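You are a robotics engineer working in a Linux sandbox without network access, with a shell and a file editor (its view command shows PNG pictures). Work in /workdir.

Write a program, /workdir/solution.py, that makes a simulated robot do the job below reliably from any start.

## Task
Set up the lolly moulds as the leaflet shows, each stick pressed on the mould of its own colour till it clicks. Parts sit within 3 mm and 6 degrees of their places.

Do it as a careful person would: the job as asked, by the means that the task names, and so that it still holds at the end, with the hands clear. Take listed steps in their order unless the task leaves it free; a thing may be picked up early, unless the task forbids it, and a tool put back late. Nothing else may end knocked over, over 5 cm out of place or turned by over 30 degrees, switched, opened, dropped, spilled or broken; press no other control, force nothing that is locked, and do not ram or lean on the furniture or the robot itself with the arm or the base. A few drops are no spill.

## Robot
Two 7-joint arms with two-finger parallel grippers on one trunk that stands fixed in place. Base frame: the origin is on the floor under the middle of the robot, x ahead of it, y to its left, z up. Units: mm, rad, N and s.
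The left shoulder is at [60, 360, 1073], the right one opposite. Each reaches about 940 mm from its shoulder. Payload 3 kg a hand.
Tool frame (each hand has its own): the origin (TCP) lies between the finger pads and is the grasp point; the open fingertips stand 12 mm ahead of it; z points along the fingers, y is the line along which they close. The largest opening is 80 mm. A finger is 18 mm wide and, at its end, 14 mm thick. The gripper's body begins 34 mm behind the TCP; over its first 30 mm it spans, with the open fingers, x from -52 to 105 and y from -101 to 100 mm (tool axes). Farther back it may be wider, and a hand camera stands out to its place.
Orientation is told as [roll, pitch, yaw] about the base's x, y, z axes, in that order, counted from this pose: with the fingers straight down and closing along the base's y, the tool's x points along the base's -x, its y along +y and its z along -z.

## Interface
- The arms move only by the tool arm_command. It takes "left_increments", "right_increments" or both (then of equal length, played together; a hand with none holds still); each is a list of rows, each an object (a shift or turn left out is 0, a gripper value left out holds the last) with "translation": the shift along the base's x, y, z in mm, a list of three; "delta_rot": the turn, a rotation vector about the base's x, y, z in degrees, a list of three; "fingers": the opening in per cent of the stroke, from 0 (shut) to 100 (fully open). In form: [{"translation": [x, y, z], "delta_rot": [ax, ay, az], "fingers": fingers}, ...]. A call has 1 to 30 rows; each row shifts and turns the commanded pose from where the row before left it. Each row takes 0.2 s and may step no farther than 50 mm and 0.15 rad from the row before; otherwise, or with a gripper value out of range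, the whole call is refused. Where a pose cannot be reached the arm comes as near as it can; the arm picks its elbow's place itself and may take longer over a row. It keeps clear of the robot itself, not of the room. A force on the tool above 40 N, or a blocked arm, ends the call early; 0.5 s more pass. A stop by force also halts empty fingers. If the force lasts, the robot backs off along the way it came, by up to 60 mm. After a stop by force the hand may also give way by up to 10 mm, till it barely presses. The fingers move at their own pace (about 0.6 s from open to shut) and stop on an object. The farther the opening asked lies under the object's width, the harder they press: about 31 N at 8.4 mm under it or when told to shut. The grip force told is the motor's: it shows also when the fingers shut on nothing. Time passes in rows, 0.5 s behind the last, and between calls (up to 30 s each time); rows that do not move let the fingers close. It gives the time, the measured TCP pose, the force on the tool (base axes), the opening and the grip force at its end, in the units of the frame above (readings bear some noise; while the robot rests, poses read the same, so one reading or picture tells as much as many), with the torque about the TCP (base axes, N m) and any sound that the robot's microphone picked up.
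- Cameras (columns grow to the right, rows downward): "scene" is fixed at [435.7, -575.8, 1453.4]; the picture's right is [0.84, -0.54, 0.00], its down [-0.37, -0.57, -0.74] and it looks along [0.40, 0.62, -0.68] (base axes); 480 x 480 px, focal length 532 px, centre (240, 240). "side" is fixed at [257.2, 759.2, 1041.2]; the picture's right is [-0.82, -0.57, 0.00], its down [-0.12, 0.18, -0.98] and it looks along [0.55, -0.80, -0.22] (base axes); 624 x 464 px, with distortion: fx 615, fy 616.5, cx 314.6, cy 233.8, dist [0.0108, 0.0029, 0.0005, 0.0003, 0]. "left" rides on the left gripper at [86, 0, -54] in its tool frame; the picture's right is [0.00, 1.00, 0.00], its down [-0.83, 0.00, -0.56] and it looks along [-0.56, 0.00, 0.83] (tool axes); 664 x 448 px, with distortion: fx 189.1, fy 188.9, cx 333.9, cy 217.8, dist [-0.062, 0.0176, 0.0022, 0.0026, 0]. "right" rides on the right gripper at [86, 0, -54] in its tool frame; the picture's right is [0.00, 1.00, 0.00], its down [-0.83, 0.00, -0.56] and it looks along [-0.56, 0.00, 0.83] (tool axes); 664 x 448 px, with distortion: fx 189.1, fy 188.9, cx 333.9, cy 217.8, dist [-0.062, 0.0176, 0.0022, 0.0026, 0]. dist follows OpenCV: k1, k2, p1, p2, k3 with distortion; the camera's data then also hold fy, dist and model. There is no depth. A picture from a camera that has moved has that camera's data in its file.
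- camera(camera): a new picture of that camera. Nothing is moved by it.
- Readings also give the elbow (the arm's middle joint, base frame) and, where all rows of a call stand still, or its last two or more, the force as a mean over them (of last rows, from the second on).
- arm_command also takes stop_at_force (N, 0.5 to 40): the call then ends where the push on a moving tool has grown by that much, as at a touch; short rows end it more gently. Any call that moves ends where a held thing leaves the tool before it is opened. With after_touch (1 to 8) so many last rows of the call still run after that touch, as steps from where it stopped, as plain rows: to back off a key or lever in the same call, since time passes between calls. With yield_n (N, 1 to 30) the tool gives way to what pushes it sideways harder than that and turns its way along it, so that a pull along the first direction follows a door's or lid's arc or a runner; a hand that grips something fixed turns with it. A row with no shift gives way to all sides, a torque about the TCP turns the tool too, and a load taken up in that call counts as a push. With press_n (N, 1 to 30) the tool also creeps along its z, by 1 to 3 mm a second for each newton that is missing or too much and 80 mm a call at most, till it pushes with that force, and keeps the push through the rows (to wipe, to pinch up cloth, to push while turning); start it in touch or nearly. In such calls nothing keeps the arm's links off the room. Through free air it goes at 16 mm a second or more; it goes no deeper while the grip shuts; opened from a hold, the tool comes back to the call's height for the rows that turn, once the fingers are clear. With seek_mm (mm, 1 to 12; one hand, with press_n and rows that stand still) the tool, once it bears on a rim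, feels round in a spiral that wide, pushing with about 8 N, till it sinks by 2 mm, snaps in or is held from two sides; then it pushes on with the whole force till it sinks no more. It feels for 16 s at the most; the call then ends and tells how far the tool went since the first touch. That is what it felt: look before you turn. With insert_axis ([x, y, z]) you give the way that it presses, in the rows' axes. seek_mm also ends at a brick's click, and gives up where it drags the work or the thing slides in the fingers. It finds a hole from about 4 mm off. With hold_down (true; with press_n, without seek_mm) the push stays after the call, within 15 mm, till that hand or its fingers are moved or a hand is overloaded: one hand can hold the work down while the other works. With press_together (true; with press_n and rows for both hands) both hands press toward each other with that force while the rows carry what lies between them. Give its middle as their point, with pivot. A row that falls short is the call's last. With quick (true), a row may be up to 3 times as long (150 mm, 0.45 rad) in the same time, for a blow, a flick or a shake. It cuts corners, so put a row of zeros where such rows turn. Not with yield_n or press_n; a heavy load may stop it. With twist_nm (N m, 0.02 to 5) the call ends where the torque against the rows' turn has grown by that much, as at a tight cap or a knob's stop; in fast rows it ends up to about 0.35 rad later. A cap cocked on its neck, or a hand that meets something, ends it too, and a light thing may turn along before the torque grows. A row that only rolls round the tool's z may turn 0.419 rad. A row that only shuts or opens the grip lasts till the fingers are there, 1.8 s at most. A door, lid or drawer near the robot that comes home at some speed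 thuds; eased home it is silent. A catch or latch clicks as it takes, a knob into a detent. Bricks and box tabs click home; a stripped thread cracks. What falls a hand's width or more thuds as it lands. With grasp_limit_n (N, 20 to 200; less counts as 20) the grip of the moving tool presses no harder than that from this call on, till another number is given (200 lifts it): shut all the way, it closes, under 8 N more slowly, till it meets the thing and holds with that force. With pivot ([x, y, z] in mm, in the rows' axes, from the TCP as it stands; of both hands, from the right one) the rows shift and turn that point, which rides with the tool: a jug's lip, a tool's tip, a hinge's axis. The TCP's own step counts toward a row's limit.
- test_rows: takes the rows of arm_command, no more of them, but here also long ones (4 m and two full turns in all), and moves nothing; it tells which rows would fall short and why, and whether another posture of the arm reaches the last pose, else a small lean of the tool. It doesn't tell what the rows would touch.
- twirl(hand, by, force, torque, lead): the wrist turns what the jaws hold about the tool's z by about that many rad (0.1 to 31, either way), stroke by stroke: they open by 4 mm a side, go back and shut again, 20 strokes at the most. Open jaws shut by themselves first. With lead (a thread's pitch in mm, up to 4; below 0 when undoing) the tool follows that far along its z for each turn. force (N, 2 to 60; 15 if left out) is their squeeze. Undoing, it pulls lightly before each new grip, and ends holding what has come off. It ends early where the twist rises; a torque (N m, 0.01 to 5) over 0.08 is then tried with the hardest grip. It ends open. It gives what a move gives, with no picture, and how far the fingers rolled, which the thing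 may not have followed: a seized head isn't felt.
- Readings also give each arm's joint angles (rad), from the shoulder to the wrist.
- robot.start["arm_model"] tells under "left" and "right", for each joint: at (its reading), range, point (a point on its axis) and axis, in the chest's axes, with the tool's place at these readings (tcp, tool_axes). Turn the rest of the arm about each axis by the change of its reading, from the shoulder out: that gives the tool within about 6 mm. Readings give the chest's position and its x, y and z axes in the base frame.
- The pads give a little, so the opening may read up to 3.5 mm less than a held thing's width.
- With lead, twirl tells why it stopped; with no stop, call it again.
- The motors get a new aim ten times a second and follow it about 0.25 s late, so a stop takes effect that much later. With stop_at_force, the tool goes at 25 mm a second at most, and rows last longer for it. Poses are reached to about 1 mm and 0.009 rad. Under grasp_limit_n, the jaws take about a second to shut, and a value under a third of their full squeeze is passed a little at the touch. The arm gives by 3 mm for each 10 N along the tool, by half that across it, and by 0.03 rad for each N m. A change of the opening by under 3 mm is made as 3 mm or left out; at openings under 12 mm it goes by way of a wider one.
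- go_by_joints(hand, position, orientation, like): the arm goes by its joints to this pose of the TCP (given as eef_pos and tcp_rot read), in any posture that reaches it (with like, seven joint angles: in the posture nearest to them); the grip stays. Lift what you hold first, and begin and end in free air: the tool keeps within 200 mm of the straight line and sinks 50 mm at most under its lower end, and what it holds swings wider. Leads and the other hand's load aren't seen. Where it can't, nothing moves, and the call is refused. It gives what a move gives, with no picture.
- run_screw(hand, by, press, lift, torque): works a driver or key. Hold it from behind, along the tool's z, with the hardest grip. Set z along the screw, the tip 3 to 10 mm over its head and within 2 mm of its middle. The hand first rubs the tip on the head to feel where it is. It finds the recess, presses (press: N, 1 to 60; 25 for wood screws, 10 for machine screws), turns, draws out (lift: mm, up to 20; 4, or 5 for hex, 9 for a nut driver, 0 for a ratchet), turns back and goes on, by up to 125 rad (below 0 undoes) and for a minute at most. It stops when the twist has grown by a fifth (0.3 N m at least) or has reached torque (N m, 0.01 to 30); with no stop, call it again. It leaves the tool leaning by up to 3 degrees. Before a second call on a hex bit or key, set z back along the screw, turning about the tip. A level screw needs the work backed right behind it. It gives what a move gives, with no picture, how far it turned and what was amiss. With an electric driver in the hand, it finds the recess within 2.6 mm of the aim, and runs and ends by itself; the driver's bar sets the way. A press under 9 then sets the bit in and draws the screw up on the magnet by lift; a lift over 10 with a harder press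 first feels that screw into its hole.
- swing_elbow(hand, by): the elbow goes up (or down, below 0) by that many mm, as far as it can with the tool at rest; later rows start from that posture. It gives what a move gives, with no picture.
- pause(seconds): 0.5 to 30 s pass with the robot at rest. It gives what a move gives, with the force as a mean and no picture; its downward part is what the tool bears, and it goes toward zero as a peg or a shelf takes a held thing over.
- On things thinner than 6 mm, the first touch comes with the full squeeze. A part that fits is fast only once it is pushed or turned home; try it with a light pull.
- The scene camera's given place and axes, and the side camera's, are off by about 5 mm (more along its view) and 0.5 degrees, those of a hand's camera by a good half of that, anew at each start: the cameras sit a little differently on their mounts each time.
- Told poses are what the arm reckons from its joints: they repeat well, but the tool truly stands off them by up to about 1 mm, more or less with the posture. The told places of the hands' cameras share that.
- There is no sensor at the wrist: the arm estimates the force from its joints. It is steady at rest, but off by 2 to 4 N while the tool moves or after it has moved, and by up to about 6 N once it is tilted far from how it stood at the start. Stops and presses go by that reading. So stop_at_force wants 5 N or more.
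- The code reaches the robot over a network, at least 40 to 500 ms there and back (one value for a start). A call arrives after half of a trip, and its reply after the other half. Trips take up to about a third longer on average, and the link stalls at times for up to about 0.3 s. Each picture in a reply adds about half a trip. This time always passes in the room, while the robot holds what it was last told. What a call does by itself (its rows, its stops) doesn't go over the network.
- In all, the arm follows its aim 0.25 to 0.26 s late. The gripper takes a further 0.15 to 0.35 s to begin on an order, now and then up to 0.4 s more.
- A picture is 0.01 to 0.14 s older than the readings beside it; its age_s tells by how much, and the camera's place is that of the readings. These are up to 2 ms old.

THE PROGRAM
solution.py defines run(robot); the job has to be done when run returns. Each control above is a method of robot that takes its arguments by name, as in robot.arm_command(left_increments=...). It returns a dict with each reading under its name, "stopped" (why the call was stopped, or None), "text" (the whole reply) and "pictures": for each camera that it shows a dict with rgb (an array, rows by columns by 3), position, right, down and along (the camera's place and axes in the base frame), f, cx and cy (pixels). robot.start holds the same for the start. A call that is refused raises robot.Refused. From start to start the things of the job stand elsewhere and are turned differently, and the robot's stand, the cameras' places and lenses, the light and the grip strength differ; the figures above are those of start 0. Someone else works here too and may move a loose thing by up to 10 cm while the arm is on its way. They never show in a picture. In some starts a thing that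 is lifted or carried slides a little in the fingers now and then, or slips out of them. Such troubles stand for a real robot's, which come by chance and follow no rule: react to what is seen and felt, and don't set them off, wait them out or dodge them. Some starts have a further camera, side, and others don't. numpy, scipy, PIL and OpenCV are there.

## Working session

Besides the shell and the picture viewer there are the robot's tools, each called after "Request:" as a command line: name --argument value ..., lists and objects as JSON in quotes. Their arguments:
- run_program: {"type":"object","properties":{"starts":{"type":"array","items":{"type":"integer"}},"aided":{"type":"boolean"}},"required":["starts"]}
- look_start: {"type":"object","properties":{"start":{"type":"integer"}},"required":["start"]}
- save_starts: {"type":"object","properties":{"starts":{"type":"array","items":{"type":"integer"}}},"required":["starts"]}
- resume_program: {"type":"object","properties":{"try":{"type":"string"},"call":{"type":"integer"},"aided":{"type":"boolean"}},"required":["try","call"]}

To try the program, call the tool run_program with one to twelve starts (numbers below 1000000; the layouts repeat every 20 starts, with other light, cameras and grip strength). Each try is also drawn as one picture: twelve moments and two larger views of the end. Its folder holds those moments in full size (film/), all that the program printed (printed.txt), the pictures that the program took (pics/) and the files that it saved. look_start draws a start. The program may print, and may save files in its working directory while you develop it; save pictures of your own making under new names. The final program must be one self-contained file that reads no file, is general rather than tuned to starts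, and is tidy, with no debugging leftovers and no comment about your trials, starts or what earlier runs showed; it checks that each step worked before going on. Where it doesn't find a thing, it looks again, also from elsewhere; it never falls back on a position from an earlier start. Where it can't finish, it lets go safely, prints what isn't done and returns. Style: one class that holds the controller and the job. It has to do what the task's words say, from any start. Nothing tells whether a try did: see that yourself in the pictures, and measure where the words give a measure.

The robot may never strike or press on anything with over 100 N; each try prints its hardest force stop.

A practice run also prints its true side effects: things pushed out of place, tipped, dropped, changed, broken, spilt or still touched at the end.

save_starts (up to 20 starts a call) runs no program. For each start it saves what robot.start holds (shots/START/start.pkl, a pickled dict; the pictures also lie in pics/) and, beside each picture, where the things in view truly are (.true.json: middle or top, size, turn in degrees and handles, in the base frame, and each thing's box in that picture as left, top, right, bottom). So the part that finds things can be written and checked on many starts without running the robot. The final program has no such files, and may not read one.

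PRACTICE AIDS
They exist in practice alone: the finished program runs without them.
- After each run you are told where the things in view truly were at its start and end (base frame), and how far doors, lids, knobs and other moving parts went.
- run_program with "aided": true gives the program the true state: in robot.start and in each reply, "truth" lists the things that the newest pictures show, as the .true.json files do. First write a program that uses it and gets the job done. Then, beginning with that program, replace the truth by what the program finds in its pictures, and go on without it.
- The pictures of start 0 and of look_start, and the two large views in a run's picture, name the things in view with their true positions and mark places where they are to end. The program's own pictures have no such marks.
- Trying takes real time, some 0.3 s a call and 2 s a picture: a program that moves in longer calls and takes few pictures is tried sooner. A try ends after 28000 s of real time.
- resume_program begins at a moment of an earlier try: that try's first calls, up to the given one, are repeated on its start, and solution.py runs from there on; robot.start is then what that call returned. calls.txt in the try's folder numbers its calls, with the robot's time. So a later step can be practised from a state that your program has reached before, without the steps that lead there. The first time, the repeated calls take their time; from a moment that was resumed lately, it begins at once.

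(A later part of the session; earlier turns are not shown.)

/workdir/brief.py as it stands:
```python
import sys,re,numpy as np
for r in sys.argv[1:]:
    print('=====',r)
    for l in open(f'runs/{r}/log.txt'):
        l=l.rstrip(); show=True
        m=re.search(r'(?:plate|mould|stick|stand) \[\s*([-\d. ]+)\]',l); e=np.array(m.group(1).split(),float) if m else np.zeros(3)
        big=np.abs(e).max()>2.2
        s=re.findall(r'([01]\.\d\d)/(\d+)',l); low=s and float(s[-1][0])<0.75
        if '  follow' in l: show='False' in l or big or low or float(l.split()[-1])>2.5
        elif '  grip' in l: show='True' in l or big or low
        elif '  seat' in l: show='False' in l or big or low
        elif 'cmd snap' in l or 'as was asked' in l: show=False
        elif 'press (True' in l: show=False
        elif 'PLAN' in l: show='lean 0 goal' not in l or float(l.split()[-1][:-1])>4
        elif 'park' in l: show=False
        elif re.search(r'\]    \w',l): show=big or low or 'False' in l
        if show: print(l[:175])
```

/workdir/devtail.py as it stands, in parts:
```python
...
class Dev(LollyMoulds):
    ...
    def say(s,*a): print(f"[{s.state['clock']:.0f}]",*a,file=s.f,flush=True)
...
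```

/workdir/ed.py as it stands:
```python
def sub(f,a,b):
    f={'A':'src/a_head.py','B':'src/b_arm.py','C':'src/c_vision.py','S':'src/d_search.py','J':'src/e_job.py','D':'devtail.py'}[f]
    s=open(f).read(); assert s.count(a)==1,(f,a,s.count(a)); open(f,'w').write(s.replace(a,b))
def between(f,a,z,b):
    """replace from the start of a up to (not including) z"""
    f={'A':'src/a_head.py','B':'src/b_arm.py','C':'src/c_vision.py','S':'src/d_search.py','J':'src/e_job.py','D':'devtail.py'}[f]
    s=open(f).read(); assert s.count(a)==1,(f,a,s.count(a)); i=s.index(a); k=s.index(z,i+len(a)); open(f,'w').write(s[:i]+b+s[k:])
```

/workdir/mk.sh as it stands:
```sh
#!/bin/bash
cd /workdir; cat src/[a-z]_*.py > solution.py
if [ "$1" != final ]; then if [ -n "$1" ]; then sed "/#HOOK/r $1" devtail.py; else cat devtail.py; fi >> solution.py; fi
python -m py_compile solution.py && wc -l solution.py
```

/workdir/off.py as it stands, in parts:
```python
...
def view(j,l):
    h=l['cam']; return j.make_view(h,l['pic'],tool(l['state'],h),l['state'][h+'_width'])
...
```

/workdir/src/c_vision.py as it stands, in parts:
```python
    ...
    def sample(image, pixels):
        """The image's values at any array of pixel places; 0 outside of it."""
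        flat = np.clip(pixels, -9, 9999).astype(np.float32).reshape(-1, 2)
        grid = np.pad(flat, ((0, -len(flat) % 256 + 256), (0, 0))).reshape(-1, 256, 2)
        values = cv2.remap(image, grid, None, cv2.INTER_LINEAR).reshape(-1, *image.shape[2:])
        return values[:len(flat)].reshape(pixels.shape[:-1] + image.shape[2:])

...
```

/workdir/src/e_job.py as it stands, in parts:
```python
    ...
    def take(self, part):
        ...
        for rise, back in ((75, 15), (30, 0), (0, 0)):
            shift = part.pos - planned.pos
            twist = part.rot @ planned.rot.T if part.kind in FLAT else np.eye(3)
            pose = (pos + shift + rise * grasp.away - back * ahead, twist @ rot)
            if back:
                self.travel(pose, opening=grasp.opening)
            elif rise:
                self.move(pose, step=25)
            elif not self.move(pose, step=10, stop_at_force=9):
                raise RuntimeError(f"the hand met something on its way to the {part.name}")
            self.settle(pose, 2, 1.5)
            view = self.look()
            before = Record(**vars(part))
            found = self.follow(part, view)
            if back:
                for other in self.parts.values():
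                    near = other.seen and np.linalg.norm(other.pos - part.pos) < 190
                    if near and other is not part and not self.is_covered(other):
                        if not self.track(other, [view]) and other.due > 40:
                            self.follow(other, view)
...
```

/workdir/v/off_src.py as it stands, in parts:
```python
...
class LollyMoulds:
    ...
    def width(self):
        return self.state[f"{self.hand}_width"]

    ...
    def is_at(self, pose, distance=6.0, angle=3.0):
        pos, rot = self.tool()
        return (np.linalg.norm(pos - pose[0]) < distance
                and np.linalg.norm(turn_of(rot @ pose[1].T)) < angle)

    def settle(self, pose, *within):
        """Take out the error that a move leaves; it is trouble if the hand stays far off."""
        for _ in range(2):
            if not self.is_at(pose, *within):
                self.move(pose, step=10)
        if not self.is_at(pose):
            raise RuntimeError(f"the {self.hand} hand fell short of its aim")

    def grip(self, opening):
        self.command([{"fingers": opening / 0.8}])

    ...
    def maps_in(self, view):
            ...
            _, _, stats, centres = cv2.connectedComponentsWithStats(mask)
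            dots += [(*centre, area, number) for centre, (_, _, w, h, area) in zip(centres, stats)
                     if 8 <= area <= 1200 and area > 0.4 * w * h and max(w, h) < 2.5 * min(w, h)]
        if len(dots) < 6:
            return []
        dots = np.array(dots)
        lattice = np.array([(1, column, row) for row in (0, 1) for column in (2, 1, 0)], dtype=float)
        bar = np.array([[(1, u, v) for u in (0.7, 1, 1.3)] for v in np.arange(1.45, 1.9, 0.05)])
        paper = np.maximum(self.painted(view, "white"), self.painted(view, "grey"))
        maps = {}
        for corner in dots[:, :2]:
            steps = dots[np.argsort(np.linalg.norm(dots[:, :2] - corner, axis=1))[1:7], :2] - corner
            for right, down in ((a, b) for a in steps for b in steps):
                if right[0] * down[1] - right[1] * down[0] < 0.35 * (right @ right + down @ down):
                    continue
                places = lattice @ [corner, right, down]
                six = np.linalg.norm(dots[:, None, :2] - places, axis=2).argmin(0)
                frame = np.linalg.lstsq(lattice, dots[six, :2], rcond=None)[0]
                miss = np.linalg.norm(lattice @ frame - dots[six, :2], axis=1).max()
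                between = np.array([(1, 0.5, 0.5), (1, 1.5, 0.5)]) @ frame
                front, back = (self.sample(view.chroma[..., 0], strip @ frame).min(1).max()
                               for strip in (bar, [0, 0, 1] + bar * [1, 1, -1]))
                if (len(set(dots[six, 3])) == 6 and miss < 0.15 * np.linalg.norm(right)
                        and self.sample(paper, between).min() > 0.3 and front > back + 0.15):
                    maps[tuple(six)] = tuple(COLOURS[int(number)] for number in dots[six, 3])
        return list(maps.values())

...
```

View /workdir/v/a.png

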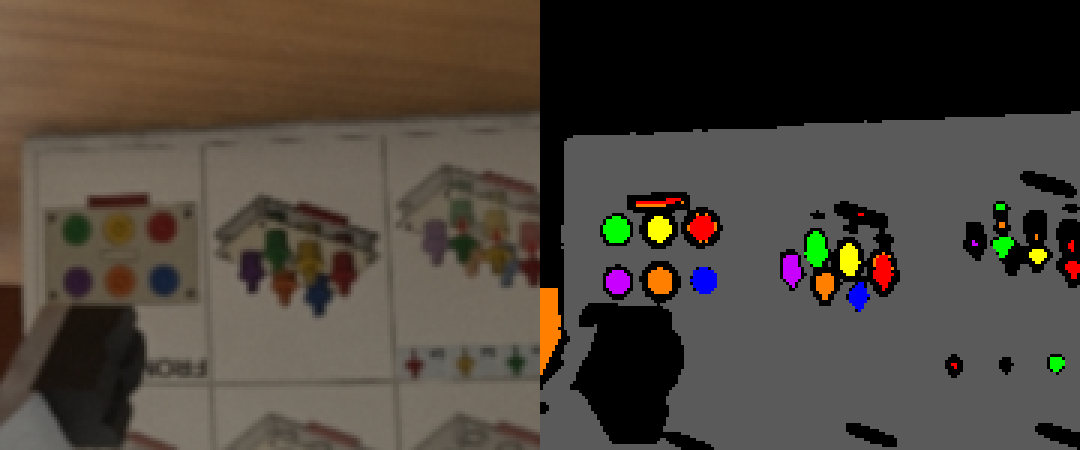

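```bash
cd /workdir; python - <<'E'
from ed import *
sub('S','self.sample(view.chroma[..., 0], strip @ frame)','self.sample(redness, strip @ frame)')
sub('S','''        paper = np.maximum(''','''        redness = view.chroma[..., 0] * view.clear
        paper = np.maximum(''')
sub('J','''            elif not self.move(pose, step=10, stop_at_force=9):
                raise RuntimeError(f"the hand met something on its way to the {part.name}")
            self.settle(pose, 2, 1.5)
''','''            if back or rise or self.move(pose, step=10, stop_at_force=9):
                self.settle(pose, 2, 1.5)
            elif not self.is_at(pose, 4.5):
                raise RuntimeError(f"the hand met something on its way to the {part.name}")
''')
E
cat > h_drop.py <<'E'
    DROP=None
    def put_in_place(s,pose):
        if s.DROP is None:
            s.drng=np.random.default_rng(int(abs(s.robot.start['left_eef_pos'][0])*10)); names=[n for n in s.parts if n!='stand']
            s.DROP=set(s.drng.choice(names[1:7],2,replace=False))|set(s.drng.choice(names[7:],2,replace=False))|({'plate'} if s.drng.random()<.5 else set())
        s.armed=s.held.part.name in s.DROP; s.DROP.discard(s.held.part.name); super().put_in_place(pose)
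    armed=False
    def rows_through(s,poses,step,ts):
        rows=super().rows_through(poses,step,ts)
        if s.armed and s.held and step==40:
            s.armed=False; k=int(s.drng.uniform(.1,1)*len(rows)); rows=rows[:k+1]; rows[k]['fingers']=min(100,(s.width()+14)/.8); s.dropping=True; s.say('DROP',s.held.part.name,k)
        return rows
    dropping=False
    def move(s,*a,**k):
        r=super().move(*a,**k)
        if s.dropping:
            s.dropping=False; s.robot.pause(seconds=1); s.grip(0)
        return r
E
./mk.sh h_drop.py; sed -n '/def take/,/self.grip(0)/p' src/e_job.py
```

```text
1399 solution.py
    def take(self, part):
        """Go to a part and close on it. False if it is not where it was: then it is planned anew."""
        grasp = self.plan_grasp(part)
        pos, rot = grasp.tool
        planned = Record(**vars(part))
        ahead = unit(rot[:, 0] * [1, 1, 0])
        for rise, back in ((75, 15), (30, 0), (0, 0)):
            shift = part.pos - planned.pos
            twist = part.rot @ planned.rot.T if part.kind in FLAT else np.eye(3)
            pose = (pos + shift + rise * grasp.away - back * ahead, twist @ rot)
            if back:
                self.travel(pose, opening=grasp.opening)
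            elif rise:
                self.move(pose, step=25)
            if back or rise or self.move(pose, step=10, stop_at_force=9):
                self.settle(pose, 2, 1.5)
            elif not self.is_at(pose, 4.5):
                raise RuntimeError(f"the hand met something on its way to the {part.name}")
            view = self.look()
            before = Record(**vars(part))
            found = self.follow(part, view)
            if back:
                for other in self.parts.values():
                    near = other.seen and np.linalg.norm(other.pos - part.pos) < 190
                    if near and other is not part and not self.is_covered(other):
                        if not self.track(other, [view]) and other.due > 40:
                            self.follow(other, view)
                gap = self.room_for(grasp, self.obstacles(but=part), np.zeros((0, 3)), -np.inf)
                found = found and (gap > 1 or None)
            turned = np.linalg.norm(turn_of(part.rot @ before.rot.T)) * (part.kind in FLAT)
            if not found or np.linalg.norm(part.pos - before.pos) > 3.5 or turned > 3:
                part.seen = found is not False
                self.move((pose[0] + (75 - rise) * grasp.away, pose[1]), step=20)
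                return False
        self.grip(0)
```

Request:
run_program --starts '[5,6]' --aided true

```text
start 5: the program ran to its end; ended at 1811 s after 904 calls; force stops 0; side effects: none; picture: runs/013_start5/film.png
truly, at the start (base frame, mm): holed lolly plate middle [685.0, 313.0, 744.0], turned -90.0 degrees; red lolly mould middle [867.0, 363.0, 763.0], turned -90.0 degrees; yellow lolly mould middle [867.0, 223.0, 763.0], turned -90.0 degrees; green lolly mould middle [797.0, 363.0, 763.0], turned -90.0 degrees; blue lolly mould middle [867.0, 293.0, 763.0], turned -90.0 degrees; orange lolly mould middle [797.0, 293.0, 763.0], turned -90.0 degrees; purple lolly mould middle [797.0, 223.0, 763.0], turned -90.0 degrees; red lolly stick middle [796.0, -247.0, 775.0], turned -90.0 degrees; yellow lolly stick middle [714.0, -319.0, 775.0], turned -90.0 degrees; green lolly stick middle [796.0, -319.0, 775.0], turned -90.0 degrees; blue lolly stick middle [714.0, -175.0, 775.0], turned -90.0 degrees; orange lolly stick middle [796.0, -175.0, 775.0], turned -90.0 degrees; purple lolly stick middle [714.0, -247.0, 775.0], turned -90.0 degrees; lolly board middle [755.0, 43.0, 750.0], turned -90.0 degrees; lolly stand middle [777.0, 33.0, 755.0], turned -90.0 degrees
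truly, at the end (base frame, mm): holed lolly plate middle [784.0, 32.0, 780.0], turned -89.0 degrees; red lolly mould middle [748.0, 94.0, 771.0], turned -112.0 degrees; yellow lolly mould middle [798.0, 166.0, 746.0], turned -83.0 degrees; green lolly mould middle [748.0, -32.0, 771.0], turned -89.0 degrees; blue lolly mould middle [820.0, 95.0, 771.0], turned -92.0 degrees; orange lolly mould middle [821.0, 32.0, 771.0], turned -151.0 degrees; purple lolly mould middle [820.0, -30.0, 771.0], turned 37.0 degrees; red lolly stick middle [748.0, 94.0, 799.0], turned -60.0 degrees; yellow lolly stick middle [714.0, -319.0, 775.0], turned -90.0 degrees; green lolly stick middle [748.0, -32.0, 800.0], turned -62.0 degrees; blue lolly stick middle [820.0, 95.0, 800.0], turned -75.0 degrees; orange lolly stick middle [821.0, 32.0, 800.0], turned -85.0 degrees; purple lolly stick middle [820.0, -30.0, 800.0], turned -81.0 degrees
Trouble: the plate left the fingers.
Trouble: the purple mould left the fingers.
Trouble: there is no way to take hold of the purple mould.
Trouble: there is no way to take hold of the purple mould.
Trouble: there is no way to take hold of the purple mould.
Trouble: there is no way to take hold of the purple mould.
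Trouble: the yellow mould left the fingers.
Trouble: there is no way to take hold of the yellow mould.
Trouble: there is no way to take hold of the yellow mould.
Trouble: there is no way to take hold of the yellow mould.
Trouble: there is no way to take hold of the yellow mould.
Trouble: the blue stick left the fingers.
Trouble: the red stick left the fingers.
Trouble: the purple mould left the fingers.
Trouble: the purple mould left the fingers.
Trouble: there is no way to take hold of the yellow mould.
Trouble: there is no way to take hold of the yellow mould.
Trouble: there is no way to take hold of the yellow mould.
Trouble: there is no way to take hold of the yellow mould.
Trouble: there is no way to take hold of the yellow mould.
Trouble: there is no way to take hold of the yellow mould.
Trouble: there is no way to take hold of the yellow mould.
Trouble: there is no way to take hold of the yellow mould.
Trouble: there is no way to take hold of the yellow mould.
Trouble: there is no way to take hold of the yellow mould.
Not done: yellow mould, yellow stick

start 6: the program ran to its end; ended at 3758 s after 1955 calls; force stops 0; side effects: none; picture: runs/013_start6/film.png
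truly, at the start (base frame, mm): holed lolly plate middle [685.0, 313.0, 744.0], turned -90.0 degrees; red lolly mould middle [867.0, 363.0, 763.0], turned -90.0 degrees; yellow lolly mould middle [867.0, 223.0, 763.0], turned -90.0 degrees; green lolly mould middle [797.0, 363.0, 763.0], turned -90.0 degrees; blue lolly mould middle [867.0, 293.0, 763.0], turned -90.0 degrees; orange lolly mould middle [797.0, 293.0, 763.0], turned -90.0 degrees; purple lolly mould middle [797.0, 223.0, 763.0], turned -90.0 degrees; red lolly stick middle [796.0, -247.0, 775.0], turned -90.0 degrees; yellow lolly stick middle [714.0, -319.0, 775.0], turned -90.0 degrees; green lolly stick middle [796.0, -319.0, 775.0], turned -90.0 degrees; blue lolly stick middle [714.0, -175.0, 775.0], turned -90.0 degrees; orange lolly stick middle [796.0, -175.0, 775.0], turned -90.0 degrees; purple lolly stick middle [714.0, -247.0, 775.0], turned -90.0 degrees; lolly board middle [755.0, 43.0, 750.0], turned -90.0 degrees; lolly stand middle [777.0, 33.0, 755.0], turned -90.0 degrees
truly, at the end (base frame, mm): holed lolly plate middle [781.0, 34.0, 780.0], turned -90.0 degrees; red lolly mould middle [745.0, 97.0, 771.0], turned -45.0 degrees; yellow lolly mould middle [746.0, 33.0, 773.0], turned -129.0 degrees; green lolly mould middle [589.0, -93.0, 753.0], turned -95.0 degrees; blue lolly mould middle [818.0, 97.0, 771.0], turned -91.0 degrees; orange lolly mould middle [818.0, 34.0, 771.0], turned -162.0 degrees; purple lolly mould middle [816.0, -29.0, 771.0], turned -165.0 degrees; red lolly stick middle [745.0, 97.0, 800.0], turned -72.0 degrees; yellow lolly stick middle [754.0, 30.0, 801.0], turned -156.0 degrees; green lolly stick middle [589.0, -93.0, 782.0], turned 101.0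 degrees; blue lolly stick middle [818.0, 97.0, 800.0], turned -32.0 degrees; orange lolly stick middle [818.0, 34.0, 801.0], turned -83.0 degrees; purple lolly stick middle [816.0, -29.0, 801.0], turned -63.0 degrees
Trouble: the yellow mould left the fingers.
Trouble: the red mould left the fingers.
Trouble: the blue stick left the fingers.
Trouble: there is no way to take hold of the blue stick.
Trouble: there is no way to take hold of the blue stick.
Trouble: there is no way to take hold of the blue stick.
Trouble: there is no way to take hold of the blue stick.
Trouble: the green stick left the fingers.
Trouble: the green mould is not to be seen where it was.
Trouble: the green mould is not to be seen where it was.
Trouble: the green mould is not to be seen where it was.
Trouble: the green mould is not to be seen where it was.
Trouble: the hand met something on its way to the blue stick.
Trouble: the yellow stick left the fingers.
Trouble: the yellow stick left the fingers.
Trouble: the yellow mould is not to be seen where it was.
Trouble: the yellow mould is not to be seen where it was.
Trouble: the yellow mould is not to be seen where it was.
Trouble: the yellow mould is nowhere to be seen.
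Trouble: the yellow mould is nowhere to be seen.
Trouble: the yellow mould is nowhere to be seen.
Trouble: the yellow mould is nowhere to be seen.
Trouble: the yellow mould is nowhere to be seen.
Not done: green mould, yellow mould, green stick, yellow stick
```

```bash
cd /workdir; python brief.py 013_start5 | cut -c1-150 | awk 'NR<=110'
```

```text
===== 013_start5
[107] mounts {'left': ([-2.9, -0.2, -8.2], [0.04, -0.09, -0.04]), 'right': ([-0.3, -0.9, 2.9], [-0.1, -0.05, 0.15])} floor 730.1
[112] map 16 ['pobgyr']
[114] map 17 ['pobgyr']
[121] PLAN plate [686. 312. 730.] lean 0 goal ['left', 23, 0, 22] open 66 roll -176 tilt 22 5.0s
[128]   follow 20 True plate [ 0.3 -0.8 -0.1] lean 0.0/0 yaw -0.1 s0.72/135 moved 0.1
[132]   grip 21 plate [-0.  -0.8  0.1] lean 0.3/0 yaw -0.1 s0.72/135 True chg 2.1 0.84/136 [-7.1  1.3 20.5] 21.9 w50.0
[136]   grip 22 plate [-0.1 -1.8  0.2] lean 0.2/1 yaw 0.1 s0.72/135 True chg 1.7 0.86/134 [-8.3  1.  21.6] 22.0 w50.0
[136]   follow 22 True stand [-1.1 -2.   1.6] yaw -0.08 s0.71/76 moved 0.7
[138] SAFE RuntimeError: the plate left the fingers
[176]   study 28 True plate [ 1.  -0.3 -0.8] lean 20.3/20 yaw -0.1 s1.00/635 lost: []
[176] PLAN plate [682.  33. 753.] lean 20 goal ['left', 23, 0, 22] open 66 roll -152 tilt 42 0.9s
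[224] SAFE RuntimeError: the purple mould left the fingers
[260]   study 44 True purple mould [ 0.7 -0.2 -0.7] lean 84.7/85 s0.87/246 lost: []
[260] SAFE RuntimeError: there is no way to take hold of the purple mould
[302]   study 50 True purple mould [ 0.8 -0.2 -0.6] lean 84.9/85 s0.85/242 lost: []
[302] SAFE RuntimeError: there is no way to take hold of the purple mould
[343]   study 56 True purple mould [ 0.6 -0.2 -0.4] lean 84.9/85 s0.85/241 lost: []
[343] SAFE RuntimeError: there is no way to take hold of the purple mould
[386]   study 62 True purple mould [ 0.9 -0.2 -0.9] lean 85.0/85 s0.84/244 lost: []
[386] SAFE RuntimeError: there is no way to take hold of the purple mould
[438]   grip 73 blue mould [ 1.  -0.3  0. ] lean 0.1/0 s1.00/63 True chg 1.6 1.00/71 [-20.9   1.5  52.2] 22.1 w36.7
[493]   grip 87 yellow mould [ 1.2 -0.6  1. ] lean 0.1/1 s0.89/93 True chg 10.3 0.82/83 [-24.5   1.   62.9] 21.9 w36.7
[493] DROP yellow mould 2
[499] SAFE RuntimeError: the yellow mould left the fingers
[534]   study 93 True yellow mould [ 0.4  0.1 -0.4] lean 85.0/85 s0.79/239 lost: ['orange mould', 'purple mould']
[534] SAFE RuntimeError: there is no way to take hold of the yellow mould
[576]   study 99 True yellow mould [ 0.4 -0.  -0.8] lean 85.0/85 s0.76/237 lost: ['orange mould', 'purple mould']
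[576] SAFE RuntimeError: there is no way to take hold of the yellow mould
[617]   study 105 True yellow mould [ 0.2 -0.2 -0.6] lean 85.0/85 s0.78/240 lost: ['orange mould', 'purple mould']
[617] SAFE RuntimeError: there is no way to take hold of the yellow mould
[659]   study 111 True yellow mould [ 0.3  0.  -0.5] lean 85.1/85 s0.80/240 lost: ['orange mould', 'purple mould']
[659] SAFE RuntimeError: there is no way to take hold of the yellow mould
[700]   follow 119 True blue stick [ 0.  -0.1  0.7] lean 0.0/0 s1.00/38 moved 6.7
[712] SAFE RuntimeError: the blue stick left the fingers
[749]   study 128 True blue stick [-1.   0.1  1. ] lean 0.0/0 s0.99/133 lost: ['orange mould', 'yellow mould', 'purple mould']
[758] PLAN blue stick [ 714. -173.  781.] lean 0 goal ['left', 22, 0, 22] open 34 roll -174 tilt 22 8.2s
[775]   follow 133 True blue mould [ 0.4 -1.1  0.1] lean 0.0/0 s0.93/76 moved 3.6
[832] DROP red stick 1
[838] SAFE RuntimeError: the red stick left the fingers
[872]   study 153 True red stick [-1.   0.3  1.2] lean 0.0/0 s0.99/134 lost: ['orange mould', 'yellow mould', 'purple mould']
[959]   study 169 True purple mould [ 0.7 -0.4 -0.6] lean 85.0/85 s0.86/244 lost: ['orange mould', 'yellow mould']
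[959] PLAN purple mould [778. 231. 744.] lean 85 upright ['left', 57, 0, 60] open 52 roll -45 tilt 25 1.8s
[973] ASIDE [775. 235. 786.] [ -12.  -59.    0. -182.]
[982]   grip 174 purple mould [ 0.6 -1.   0.7] lean 0.2/1 s1.00/69 True chg 1.7 0.99/70 [-47.8   1.5  28.4] 60.0 w37.1
[1000]   study 177 True purple mould [ 0.2 -0.7  0.1] lean 0.0/0 s1.00/281 lost: ['orange mould', 'yellow mould']
[1020] DROP purple mould 1
[1026] SAFE RuntimeError: the purple mould left the fingers
[1063]   study 187 True purple mould [ 0.1 -0.7 -0.2] lean 85.9/85 s0.91/208 lost: ['orange mould', 'yellow mould']
[1063] PLAN purple mould [799. 236. 744.] lean 86 lying ['left', 57, 8, 100] open 52 roll -166 tilt 15 3.4s
[1082] ASIDE [786. 246. 755.] [-14.  11.   0.  25.]
[1114]   study 195 True purple mould [ 0.4 -0.9 -1.1] lean 85.6/85 s0.84/244 lost: ['orange mould', 'yellow mould']
[1114] PLAN purple mould [842. 256. 743.] lean 86 upright ['left', 57, 8, 60] open 52 roll 29 tilt 27 6.0s
[1129] ASIDE [814. 264. 791.] [   5.  -59.    0. -169.]
[1156]   study 203 True purple mould [ 0.6 -0.2  0. ] lean 0.0/0 s1.00/282 lost: ['orange mould', 'yellow mould']
[1176] SAFE RuntimeError: the purple mould left the fingers
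[1211]   study 212 True purple mould [ 1.1 -0.4 -0.1] lean 0.0/0 s1.00/282 lost: ['orange mould', 'yellow mould']
[1235]   follow 217 True plate [ 1.3 -0.6  1.1] lean 0.0/0 yaw 0.2 s0.71/90 moved 2.8
[1279]   study 225 True orange mould [ 0.5 -0.6 -0. ] lean 0.0/0 s0.99/197 lost: ['yellow mould']
[1317]   study 231 True yellow mould [ 0.7 -0.9 -0.3] lean 85.8/86 s0.89/225 lost: []
[1317] SAFE RuntimeError: there is no way to take hold of the yellow mould
[1358]   study 237 True yellow mould [ 0.7 -0.6  0. ] lean 85.8/86 s0.88/225 lost: []
[1358] SAFE RuntimeError: there is no way to take hold of the yellow mould
[1400]   study 243 True yellow mould [ 0.6 -0.7  0.1] lean 85.9/86 s0.87/221 lost: []
[1400] SAFE RuntimeError: there is no way to take hold of the yellow mould
[1442]   study 249 True yellow mould [ 0.7 -0.9 -0.5] lean 85.9/86 s0.88/222 lost: []
[1442] SAFE RuntimeError: there is no way to take hold of the yellow mould
[1484]   study 255 True yellow mould [ 0.6 -0.6 -0.1] lean 86.1/86 s0.87/225 lost: []
[1484] SAFE RuntimeError: there is no way to take hold of the yellow mould
[1498]   follow 256 True purple stick [-1.7  0.5  0.9] lean 0.0/0 s1.00/38 moved 5.2
[1610]   study 279 True yellow mould [ 0.6 -0.7 -0.1] lean 85.7/86 s0.92/219 lost: []
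[1610] SAFE RuntimeError: there is no way to take hold of the yellow mould
[1653]   study 285 True yellow mould [ 0.7 -0.9 -0.2] lean 85.7/86 s0.90/216 lost: []
[1653] SAFE RuntimeError: there is no way to take hold of the yellow mould
[1695]   study 291 True yellow mould [ 0.8 -0.7  0. ] lean 85.8/86 s0.92/214 lost: []
[1695] SAFE RuntimeError: there is no way to take hold of the yellow mould
[1736]   study 297 True yellow mould [ 0.6 -0.8 -0.3] lean 85.4/86 s0.87/219 lost: []
[1736] SAFE RuntimeError: there is no way to take hold of the yellow mould
[1777]   study 303 True yellow mould [ 0.7 -0.7 -0.3] lean 85.6/86 s0.90/216 lost: []
[1777] SAFE RuntimeError: there is no way to take hold of the yellow mould
[1800] SAFE NoneType: None
[1810] real 1918 pics 307
```

```bash
cd /workdir; python brief.py 013_start6 | cut -c1-150 | awk 'NR<=150'
```

```text
===== 013_start6
[103] mounts {'left': ([-2.1, -1.2, 0.4], [-0.11, 0.36, -0.39]), 'right': ([-1.8, 2.1, 0.0], [-0.14, -0.01, -0.01])} floor 730.8
[107] map 16 ['pobgyr']
[109] map 17 ['pobgyr']
[115] PLAN plate [685. 313. 731.] lean 0 goal ['left', 23, 0, 22] open 66 roll -176 tilt 22 4.6s
[126]   grip 21 plate [ 0.6 -0.8  1.6] lean 0.2/0 yaw 0.1 s0.91/141 True chg 12.7 0.96/164 [-13.    1.3  32.6] 22.1 w49.3
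[230]   follow 46 False yellow mould [-0.1  0.2  0.9] lean 0.0/0 s0.85/65 moved 0.0
[264] DROP yellow mould 7
[270] SAFE RuntimeError: the yellow mould left the fingers
[325]   study 65 True yellow mould [0.7 0.4 0.9] lean 33.9/34 s0.84/235 lost: []
[325] PLAN yellow mould [739.  36. 766.] lean 34 goal ['left', 57, 0, 42] open 52 roll -156 tilt 8 2.6s
[368]   grip 76 red mould [ 0.6 -0.2  0.9] lean 0.1/0 s0.97/65 True chg 2.3 0.97/69 [-21.9   0.1  54.4] 22.2 w38.1
[368] DROP red mould 4
[374] SAFE RuntimeError: the red mould left the fingers
[408]   study 82 True red mould [ 0.3  0.2 -0.5] lean 85.0/85 s0.80/235 lost: ['orange mould']
[408] PLAN red mould [791. 246. 744.] lean 85 upright ['left', 57, 4, 60] open 52 roll -29 tilt 25 1.6s
[422] ASIDE [788. 249. 789.] [   5.  -59.    0. -168.]
[428]   grip 87 red mould [ 0.6 -1.1  1.4] lean 0.4/3 s0.92/59 True chg 1.6 0.97/70 [-48.7   1.8  32.4] 59.3 w36.4
[445]   study 90 True red mould [ 0.3 -0.1 -0.8] lean 85.4/85 s0.90/205 lost: ['orange mould']
[445] PLAN red mould [781. 261. 744.] lean 85 upright ['left', 57, 0, 60] open 52 roll -49 tilt 25 2.8s
[462] ASIDE [776. 265. 787.] [   7.  -59.    0. -166.]
[488]   study 98 True red mould [0.4 0.1 0.5] lean 0.0/0 s0.95/226 lost: ['orange mould']
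[555] PLAN blue stick [ 713. -174.  781.] lean 0 goal ['left', 22, 0, 28] open 34 roll -186 tilt 28 5.3s
[569] DROP blue stick 5
[575] SAFE RuntimeError: the blue stick left the fingers
[611]   study 122 True blue stick [-1.   0.7  0.8] lean 116.6/116 s0.92/144 lost: ['orange mould']
[611] SAFE RuntimeError: there is no way to take hold of the blue stick
[657]   study 128 True blue stick [-0.9  0.6  0.9] lean 117.0/116 s0.93/146 lost: ['orange mould']
[657] SAFE RuntimeError: there is no way to take hold of the blue stick
[704]   study 134 True blue stick [-0.8  0.8  0.8] lean 116.8/116 s0.91/140 lost: ['orange mould']
[704] SAFE RuntimeError: there is no way to take hold of the blue stick
[753]   study 140 True blue stick [-0.9  0.8  0.7] lean 117.0/116 s0.97/144 lost: ['orange mould']
[753] SAFE RuntimeError: there is no way to take hold of the blue stick
[780] DROP green stick 3
[785] SAFE RuntimeError: the green stick left the fingers
[820]   study 150 True green stick [-1.   0.3  0.2] lean 97.1/97 s0.95/251 lost: ['orange mould', 'blue stick']
[820] PLAN green stick [ 713. -165.  793.] lean 97 upright ['right', 22, 8, -68] open 34 roll -52 tilt 29 11.7s
[840] ASIDE [758. -30. 853.] [ 50. -26.   0. -28.]
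[866]   study 158 True green stick [-0.9  0.3  0.7] lean 13.9/14 s0.96/121 lost: ['orange mould', 'blue stick']
[866] PLAN green stick [756. -25. 829.] lean 14 goal ['right', 22, 0, 22] open 34 roll -179 tilt 8 1.2s
[886]   follow 163 True green mould [ -7.6  -3.3 -32.1] lean 0.0/1 s0.70/27 moved 26.6
[888]   follow 164 False green mould [ 13.4   4.7 -34.1] lean 0.0/21 s0.70/57 moved 0.0
[888] SAFE RuntimeError: the green mould is not to be seen where it was
[953]   study 173 False green stick [ -8.9  -2.3 -35.1] lean 35.4/15 s0.64/86 lost: ['orange mould', 'green mould', 'green stick', 'blue stick']
[992]   study 179 True green stick [-0.9  1.1 -0.3] lean 14.9/15 s0.89/138 lost: ['orange mould', 'green mould', 'blue stick']
[992] PLAN green stick [757. -24. 827.] lean 15 goal ['right', 22, 0, 22] open 34 roll -177 tilt 7 0.8s
[1012]   follow 184 False plate [ 1.7 -0.1 -8.4] lean 0.0/9 yaw 0.1 s0.82/124 moved 0.0
[1012]   follow 184 True green mould [ -4.1  -2.7 -30.1] lean 0.0/11 s0.68/34 moved 20.4
[1017]   follow 185 True green mould [ -6.9  -2.3 -32.1] lean 0.0/1 s0.90/42 moved 25.7
[1018]   follow 186 True green mould [ -6.5  -2.2 -31. ] lean 0.0/1 s0.95/40 moved 26.0
[1020]   follow 187 True green mould [ -7.8  -2.4 -31. ] lean 0.0/1 s0.85/41 moved 26.3
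[1022]   follow 188 True green mould [ -7.8  -2.6 -31.9] lean 0.0/1 s0.89/38 moved 27.0
[1024]   follow 189 True green mould [ -7.   -2.6 -30.8] lean 0.0/1 s0.88/40 moved 26.6
[1055]   study 194 True green stick [-0.7  0.4  0. ] lean 0.0/1 s1.00/49 lost: ['orange mould', 'blue stick']
[1055]   seat 194 False green stick [-0.7  0.4  0. ] lean 0.0/1 s1.00/49 off [  0.5   0.3 -18.2]
[1085]   press (False, np.True_) [  0.2   0.  -18.4] [2.2, -0.1, 2.2]
[1102]   press (False, np.True_) [  0.2  -0.2 -18.4] [1.0, 0.6, 1.9]
[1117]   study 203 True green stick [-0.8  0.5  0.7] lean 0.0/0 s0.92/133 lost: ['orange mould', 'green mould', 'blue stick']
[1117]   seat 203 False green stick [-0.8  0.5  0.7] lean 0.0/0 s0.92/133 off [ -0.7  -0.2 -18.5]
[1150]   press (False, np.True_) [  0.1  -0.1 -18.4] [-0.2, -1.7, 1.2]
[1167]   press (False, np.True_) [  0.3   0.  -18.5] [0.8, -0.5, 1.9]
[1182]   study 212 True green stick [-0.8  0.3  0.6] lean 0.0/0 s0.92/135 lost: ['orange mould', 'green mould', 'blue stick']
[1182]   seat 212 False green stick [-0.8  0.3  0.6] lean 0.0/0 s0.92/135 off [ -0.5   1.1 -18.6]
[1198]   grip 216 green stick [-1.4 -0.6 -0.1] lean 0.0/0 s0.80/41 False chg 0.3 0.69/36 [-8.3 -0.2 20.3] 21.9 w17.5
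[1212]   press (False, np.True_) [  0.8  -0.1 -18.8] [-0.2, -1.0, 1.8]
[1213]   grip 217 green stick [-0.8 -0.7  0.1] lean 0.0/0 s0.80/41 False chg 0.2 0.71/35 [-8.4 -0.4 20.2] 21.9 w17.5
[1227]   press (False, np.True_) [ -0.4   0.3 -18.7] [2.2, -1.6, 1.4]
[1241]   study 221 True green stick [-0.4 -0.2  0.4] lean 0.0/0 s0.92/134 lost: ['orange mould', 'green mould', 'blue stick']
[1241]   seat 221 False green stick [-0.4 -0.2  0.4] lean 0.0/0 s0.92/134 off [ -1.   -0.1 -18.7]
[1273]   press (False, np.True_) [ -0.6   0.5 -18.9] [1.7, -0.7, 2.0]
[1274]   grip 226 green stick [-2.   0.   3.4] lean 6.1/0 s0.85/39 True chg 3.5 0.85/33 [-7.9 -0.9 17.4] 28.2 w17.5
[1278]   grip 227 green stick [-2.2  0.   3.1] lean 0.3/6 s0.85/39 False chg 0.1 0.79/33 [-7.8 -0.7 17.5] 28.2 w17.5
[1292]   press (False, np.True_) [  0.2   0.4 -15. ] [2.0, -0.6, 3.6]
[1306]   study 231 True green stick [-1.   0.4  0.4] lean 0.0/0 s0.90/135 lost: ['orange mould', 'yellow mould', 'green mould', 'blue stick']
[1306]   seat 231 False green stick [-1.   0.4  0.4] lean 0.0/0 s0.90/135 off [  6.2   2.5 -18.8]
[1326]   follow 236 False green mould [ 16.8   7.9 -39.8] lean 0.0/0 s0.88/75 moved 0.0
[1326] SAFE RuntimeError: the green mould is not to be seen where it was
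[1372]   study 242 True green stick [-0.5  0.   0.2] lean 0.0/0 s0.92/135 lost: ['orange mould', 'yellow mould', 'green mould', 'blue stick']
[1389]   grip 246 green stick [-1.  -0.1  1.1] lean 0.1/0 s0.84/38 True chg 1.8 0.82/34 [-6.9 -0.8 19. ] 21.7 w17.5
[1391]   follow 247 True green mould [-10.5  -5.1 -38.8] lean 0.0/0 s0.71/28 moved 32.0
[1392]   follow 248 False plate [-2.7  0.6  0.5] lean 0.0/0 yaw 1.0 s1.00/4 moved 0.0
[1392]   follow 248 False green mould [ 17.5   7.9 -38.8] lean 0.0/0 s0.71/71 moved 0.0
[1392] SAFE RuntimeError: the green mould is not to be seen where it was
[1437]   study 254 True green stick [-1.2 -0.2  0.5] lean 0.0/0 s0.89/132 lost: ['orange mould', 'yellow mould', 'green mould', 'blue stick']
[1459]   follow 259 False plate [-1.5 -0.6  0.5] lean 0.0/0 yaw 0.1 s0.74/6 moved 0.0
[1459]   follow 259 True green mould [-10.4  -4.7 -39.8] lean 0.0/0 s0.77/31 moved 30.6
[1461]   follow 260 False plate [-1.5 -0.6  0.5] lean 0.0/0 yaw 0.1 s0.74/0 moved 0.0
[1461]   follow 260 False green mould [ 17.6   7.3 -39.8] lean 0.0/0 s0.77/74 moved 0.0
[1461] SAFE RuntimeError: the green mould is not to be seen where it was
[1487]   grip 264 red stick [-0.3  0.2  1. ] lean 0.1/0 s1.00/43 True chg 1.8 0.97/35 [-4.3 -0.7 20.9] 14.9 w17.5
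[1491]   grip 265 red stick [-0.1  0.6  1.2] lean 0.3/0 s1.00/43 True chg 1.8 0.97/36 [-5.1  0.6 21.8] 14.9 w17.5
[1550]   study 276 True orange mould [-0.4  0.3  0.6] lean 0.0/0 s1.00/205 lost: ['yellow mould', 'green stick', 'blue stick']
[1560]   follow 277 True green mould [-2.8 -0.9 19.6] lean 0.0/0 s0.82/71 moved 68.0
[1563]   follow 278 True green mould [ 1.7  0.8 19.6] lean 0.0/0 s0.62/91 moved 4.8
[1566]   follow 279 True green mould [ 2.3  1.5 19.6] lean 0.0/0 s0.77/88 moved 0.9
[1567]   follow 280 False green mould [ 2.3  1.5 19.6] lean 0.0/0 s0.77/78 moved 0.0
[1598]   study 286 False green mould [0.5 0.2 2.3] lean 3.1/0 s0.61/264 lost: ['yellow mould', 'green mould', 'green stick', 'blue stick']
[1677]   study 298 False green mould [-2.3  0.2  5.3] lean 6.0/0 s0.60/272 lost: ['yellow mould', 'green mould', 'green stick', 'blue stick']
[1714]   study 304 False green mould [  6.6 -11.7  13.4] lean 7.1/0 s0.61/257 lost: ['yellow mould', 'green mould', 'green stick', 'blue stick']
[1755]   study 310 False green mould [-1.8 -2.4  2.6] lean 9.2/0 s0.67/269 lost: ['yellow mould', 'green mould', 'green stick', 'blue stick']
[1792]   study 316 True green mould [-0.1  0.4 -1.1] lean 1.7/0 s0.60/272 lost: ['yellow mould', 'green stick', 'blue stick']
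[1792] PLAN green mould [588. -93. 719.] lean 2 goal ['right', 57, 0, 22] open 52 roll -180 tilt 21 1.9s
[1804]   follow 317 False green mould [-0.1  0.4 -1.1] lean 1.7/0 s0.60/79 moved 0.0
[1805] PLAN green mould [588. -93. 719.] lean 2 goal ['right', 57, 0, 22] open 52 roll -180 tilt 21 0.4s
[1807]   follow 318 False green mould [-0.1  0.4 -1.1] lean 1.7/0 s0.60/83 moved 0.0
[1808] PLAN green mould [588. -93. 719.] lean 2 goal ['right', 57, 0, 22] open 52 roll -180 tilt 21 0.3s
[1810]   follow 319 False green mould [-0.1  0.4 -1.1] lean 1.7/0 s0.60/76 moved 0.0
[1811] PLAN green mould [588. -93. 719.] lean 2 goal ['right', 57, 0, 22] open 52 roll -180 tilt 21 0.4s
[1812]   follow 320 False green mould [-0.1  0.4 -1.1] lean 1.7/0 s0.60/79 moved 0.0
[1814] PLAN green mould [588. -93. 719.] lean 2 goal ['right', 57, 0, 22] open 52 roll -180 tilt 21 0.3s
[1815]   follow 321 False green mould [-0.1  0.4 -1.1] lean 1.7/0 s0.60/78 moved 0.0
[1816] PLAN green mould [588. -93. 719.] lean 2 goal ['right', 57, 0, 22] open 52 roll -180 tilt 21 0.3s
[1818]   follow 322 False green mould [-0.1  0.4 -1.1] lean 1.7/0 s0.60/77 moved 0.0
[1819] PLAN green mould [588. -93. 719.] lean 2 goal ['right', 57, 0, 22] open 52 roll -180 tilt 21 0.3s
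[1821]   follow 323 False green mould [-0.1  0.4 -1.1] lean 1.7/0 s0.60/75 moved 0.0
[1822] PLAN green mould [588. -93. 719.] lean 2 goal ['right', 57, 0, 22] open 52 roll -180 tilt 21 0.3s
[1823]   follow 324 False green mould [-0.1  0.4 -1.1] lean 1.7/0 s0.60/78 moved 0.0
[1825] PLAN green mould [588. -93. 719.] lean 2 goal ['right', 57, 0, 22] open 52 roll -180 tilt 21 0.3s
[1826]   follow 325 False green mould [-0.1  0.4 -1.1] lean 1.7/0 s0.60/75 moved 0.0
[1827] PLAN green mould [588. -93. 719.] lean 2 goal ['right', 57, 0, 22] open 52 roll -180 tilt 21 0.3s
[1829]   follow 326 False green mould [-0.1  0.4 -1.1] lean 1.7/0 s0.60/74 moved 0.0
[1830] PLAN green mould [588. -93. 719.] lean 2 goal ['right', 57, 0, 22] open 52 roll -180 tilt 21 0.3s
[1832]   follow 327 False green mould [-0.1  0.4 -1.1] lean 1.7/0 s0.60/77 moved 0.0
[1833] PLAN green mould [588. -93. 719.] lean 2 goal ['right', 57, 0, 22] open 52 roll -180 tilt 21 0.3s
[1834]   follow 328 False green mould [-0.1  0.4 -1.1] lean 1.7/0 s0.60/84 moved 0.0
[1866]   study 334 True yellow mould [-0.7  0.8  0.7] lean 0.0/0 s1.00/202 lost: ['green stick', 'blue stick']
[1930]   study 347 True blue stick [-0.5  0.1  0.5] lean 115.5/115 s0.95/179 lost: ['green mould', 'green stick']
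[1930] PLAN blue stick [773. -13. 792.] lean 115 lying ['right', -26, 8, 108] open 18 roll -126 tilt 42 21.2s
[1958]   grip 351 blue stick [-0.1  0.5  0.9] lean 114.7/115 s0.86/51 True chg 1.8 0.89/73 [26.2 -0.2 15. ] 107.2 w5.2
[1958] ASIDE [671. 153. 770.] [13. -3.  0. 20.]
[1989]   study 355 True blue stick [-0.1  0.1 -0.4] lean 115.4/115 s0.96/231 lost: ['green mould', 'green stick']
[1989] PLAN blue stick [648. 146. 750.] lean 115 upright ['left', 22, 8, 92] open 34 roll 37 tilt 24 7.7s
[1997]   follow 356 False plate [-0.2 -0.   0.8] lean 0.0/0 yaw 0.2 s0.66/74 moved 0.0
[2000] SAFE RuntimeError: the hand met something on its way to the blue stick
[2040]   study 363 True blue stick [ 0.6  0.1 -0.5] lean 115.2/115 s0.99/236 lost: ['green mould', 'green stick']
[2040] PLAN blue stick [648. 146. 750.] lean 115 upright ['left', 22, 8, -68] open 26 roll -144 tilt 47 8.7s
[2054]   follow 364 False yellow mould [ 2.2 -0.9  0.7] lean 0.0/0 s0.77/43 moved 0.0
[2062] ASIDE [820. 104. 845.] [-68.  -0.   0. -72.]
[2090]   study 371 True blue stick [ 0.3 -0.1  0.4] lean 0.0/0 s1.00/102 lost: ['green mould', 'green stick']
[2123] PLAN yellow stick [ 713. -322.  781.] lean 0 goal ['right', 22, 0, 8] open 34 roll -178 tilt 8 4.7s
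[2126]   follow 377 True yellow stick [-1.1 -0.   1.1] lean 0.0/0 s1.00/48 moved 3.5
[2133] SAFE RuntimeError: the yellow stick left the fingers
[2166]   study 385 True yellow stick [-0.7  0.6  0.8] lean 0.0/0 s0.95/135 lost: ['green mould', 'green stick']
[2183]   grip 389 yellow stick [-0.1  0.2  0.9] lean 0.0/0 s1.00/43 True chg 1.8 1.00/36 [-4.  -0.5 20.9] 14.8 w17.8
[2185] SAFE RuntimeError: the yellow stick left the fingers
[2219]   study 395 True yellow stick [-0.6 -0.2  1.6] lean 178.8/180 s0.86/147 lost: ['green mould', 'green stick']
[2232] PLAN yellow stick [ 707. -168.  785.] lean 179 lying ['left', -26, 0, -124] open 18 roll -173 tilt 56 14.1s
[2246]   grip 399 yellow stick [-0.1  0.2  1.8] lean 178.7/179 s0.90/20 True chg 1.8 0.82/17 [-20.5   0.6  14.5] 124.1 w5.6
[2246] ASIDE [670. 195. 762.] [ -26.    9.    0. -171.]
[2268]   study 403 True yellow stick [ 0.7 -0.2  0.1] lean 114.9/115 s0.93/249 lost: ['yellow mould', 'green mould', 'green stick']
```

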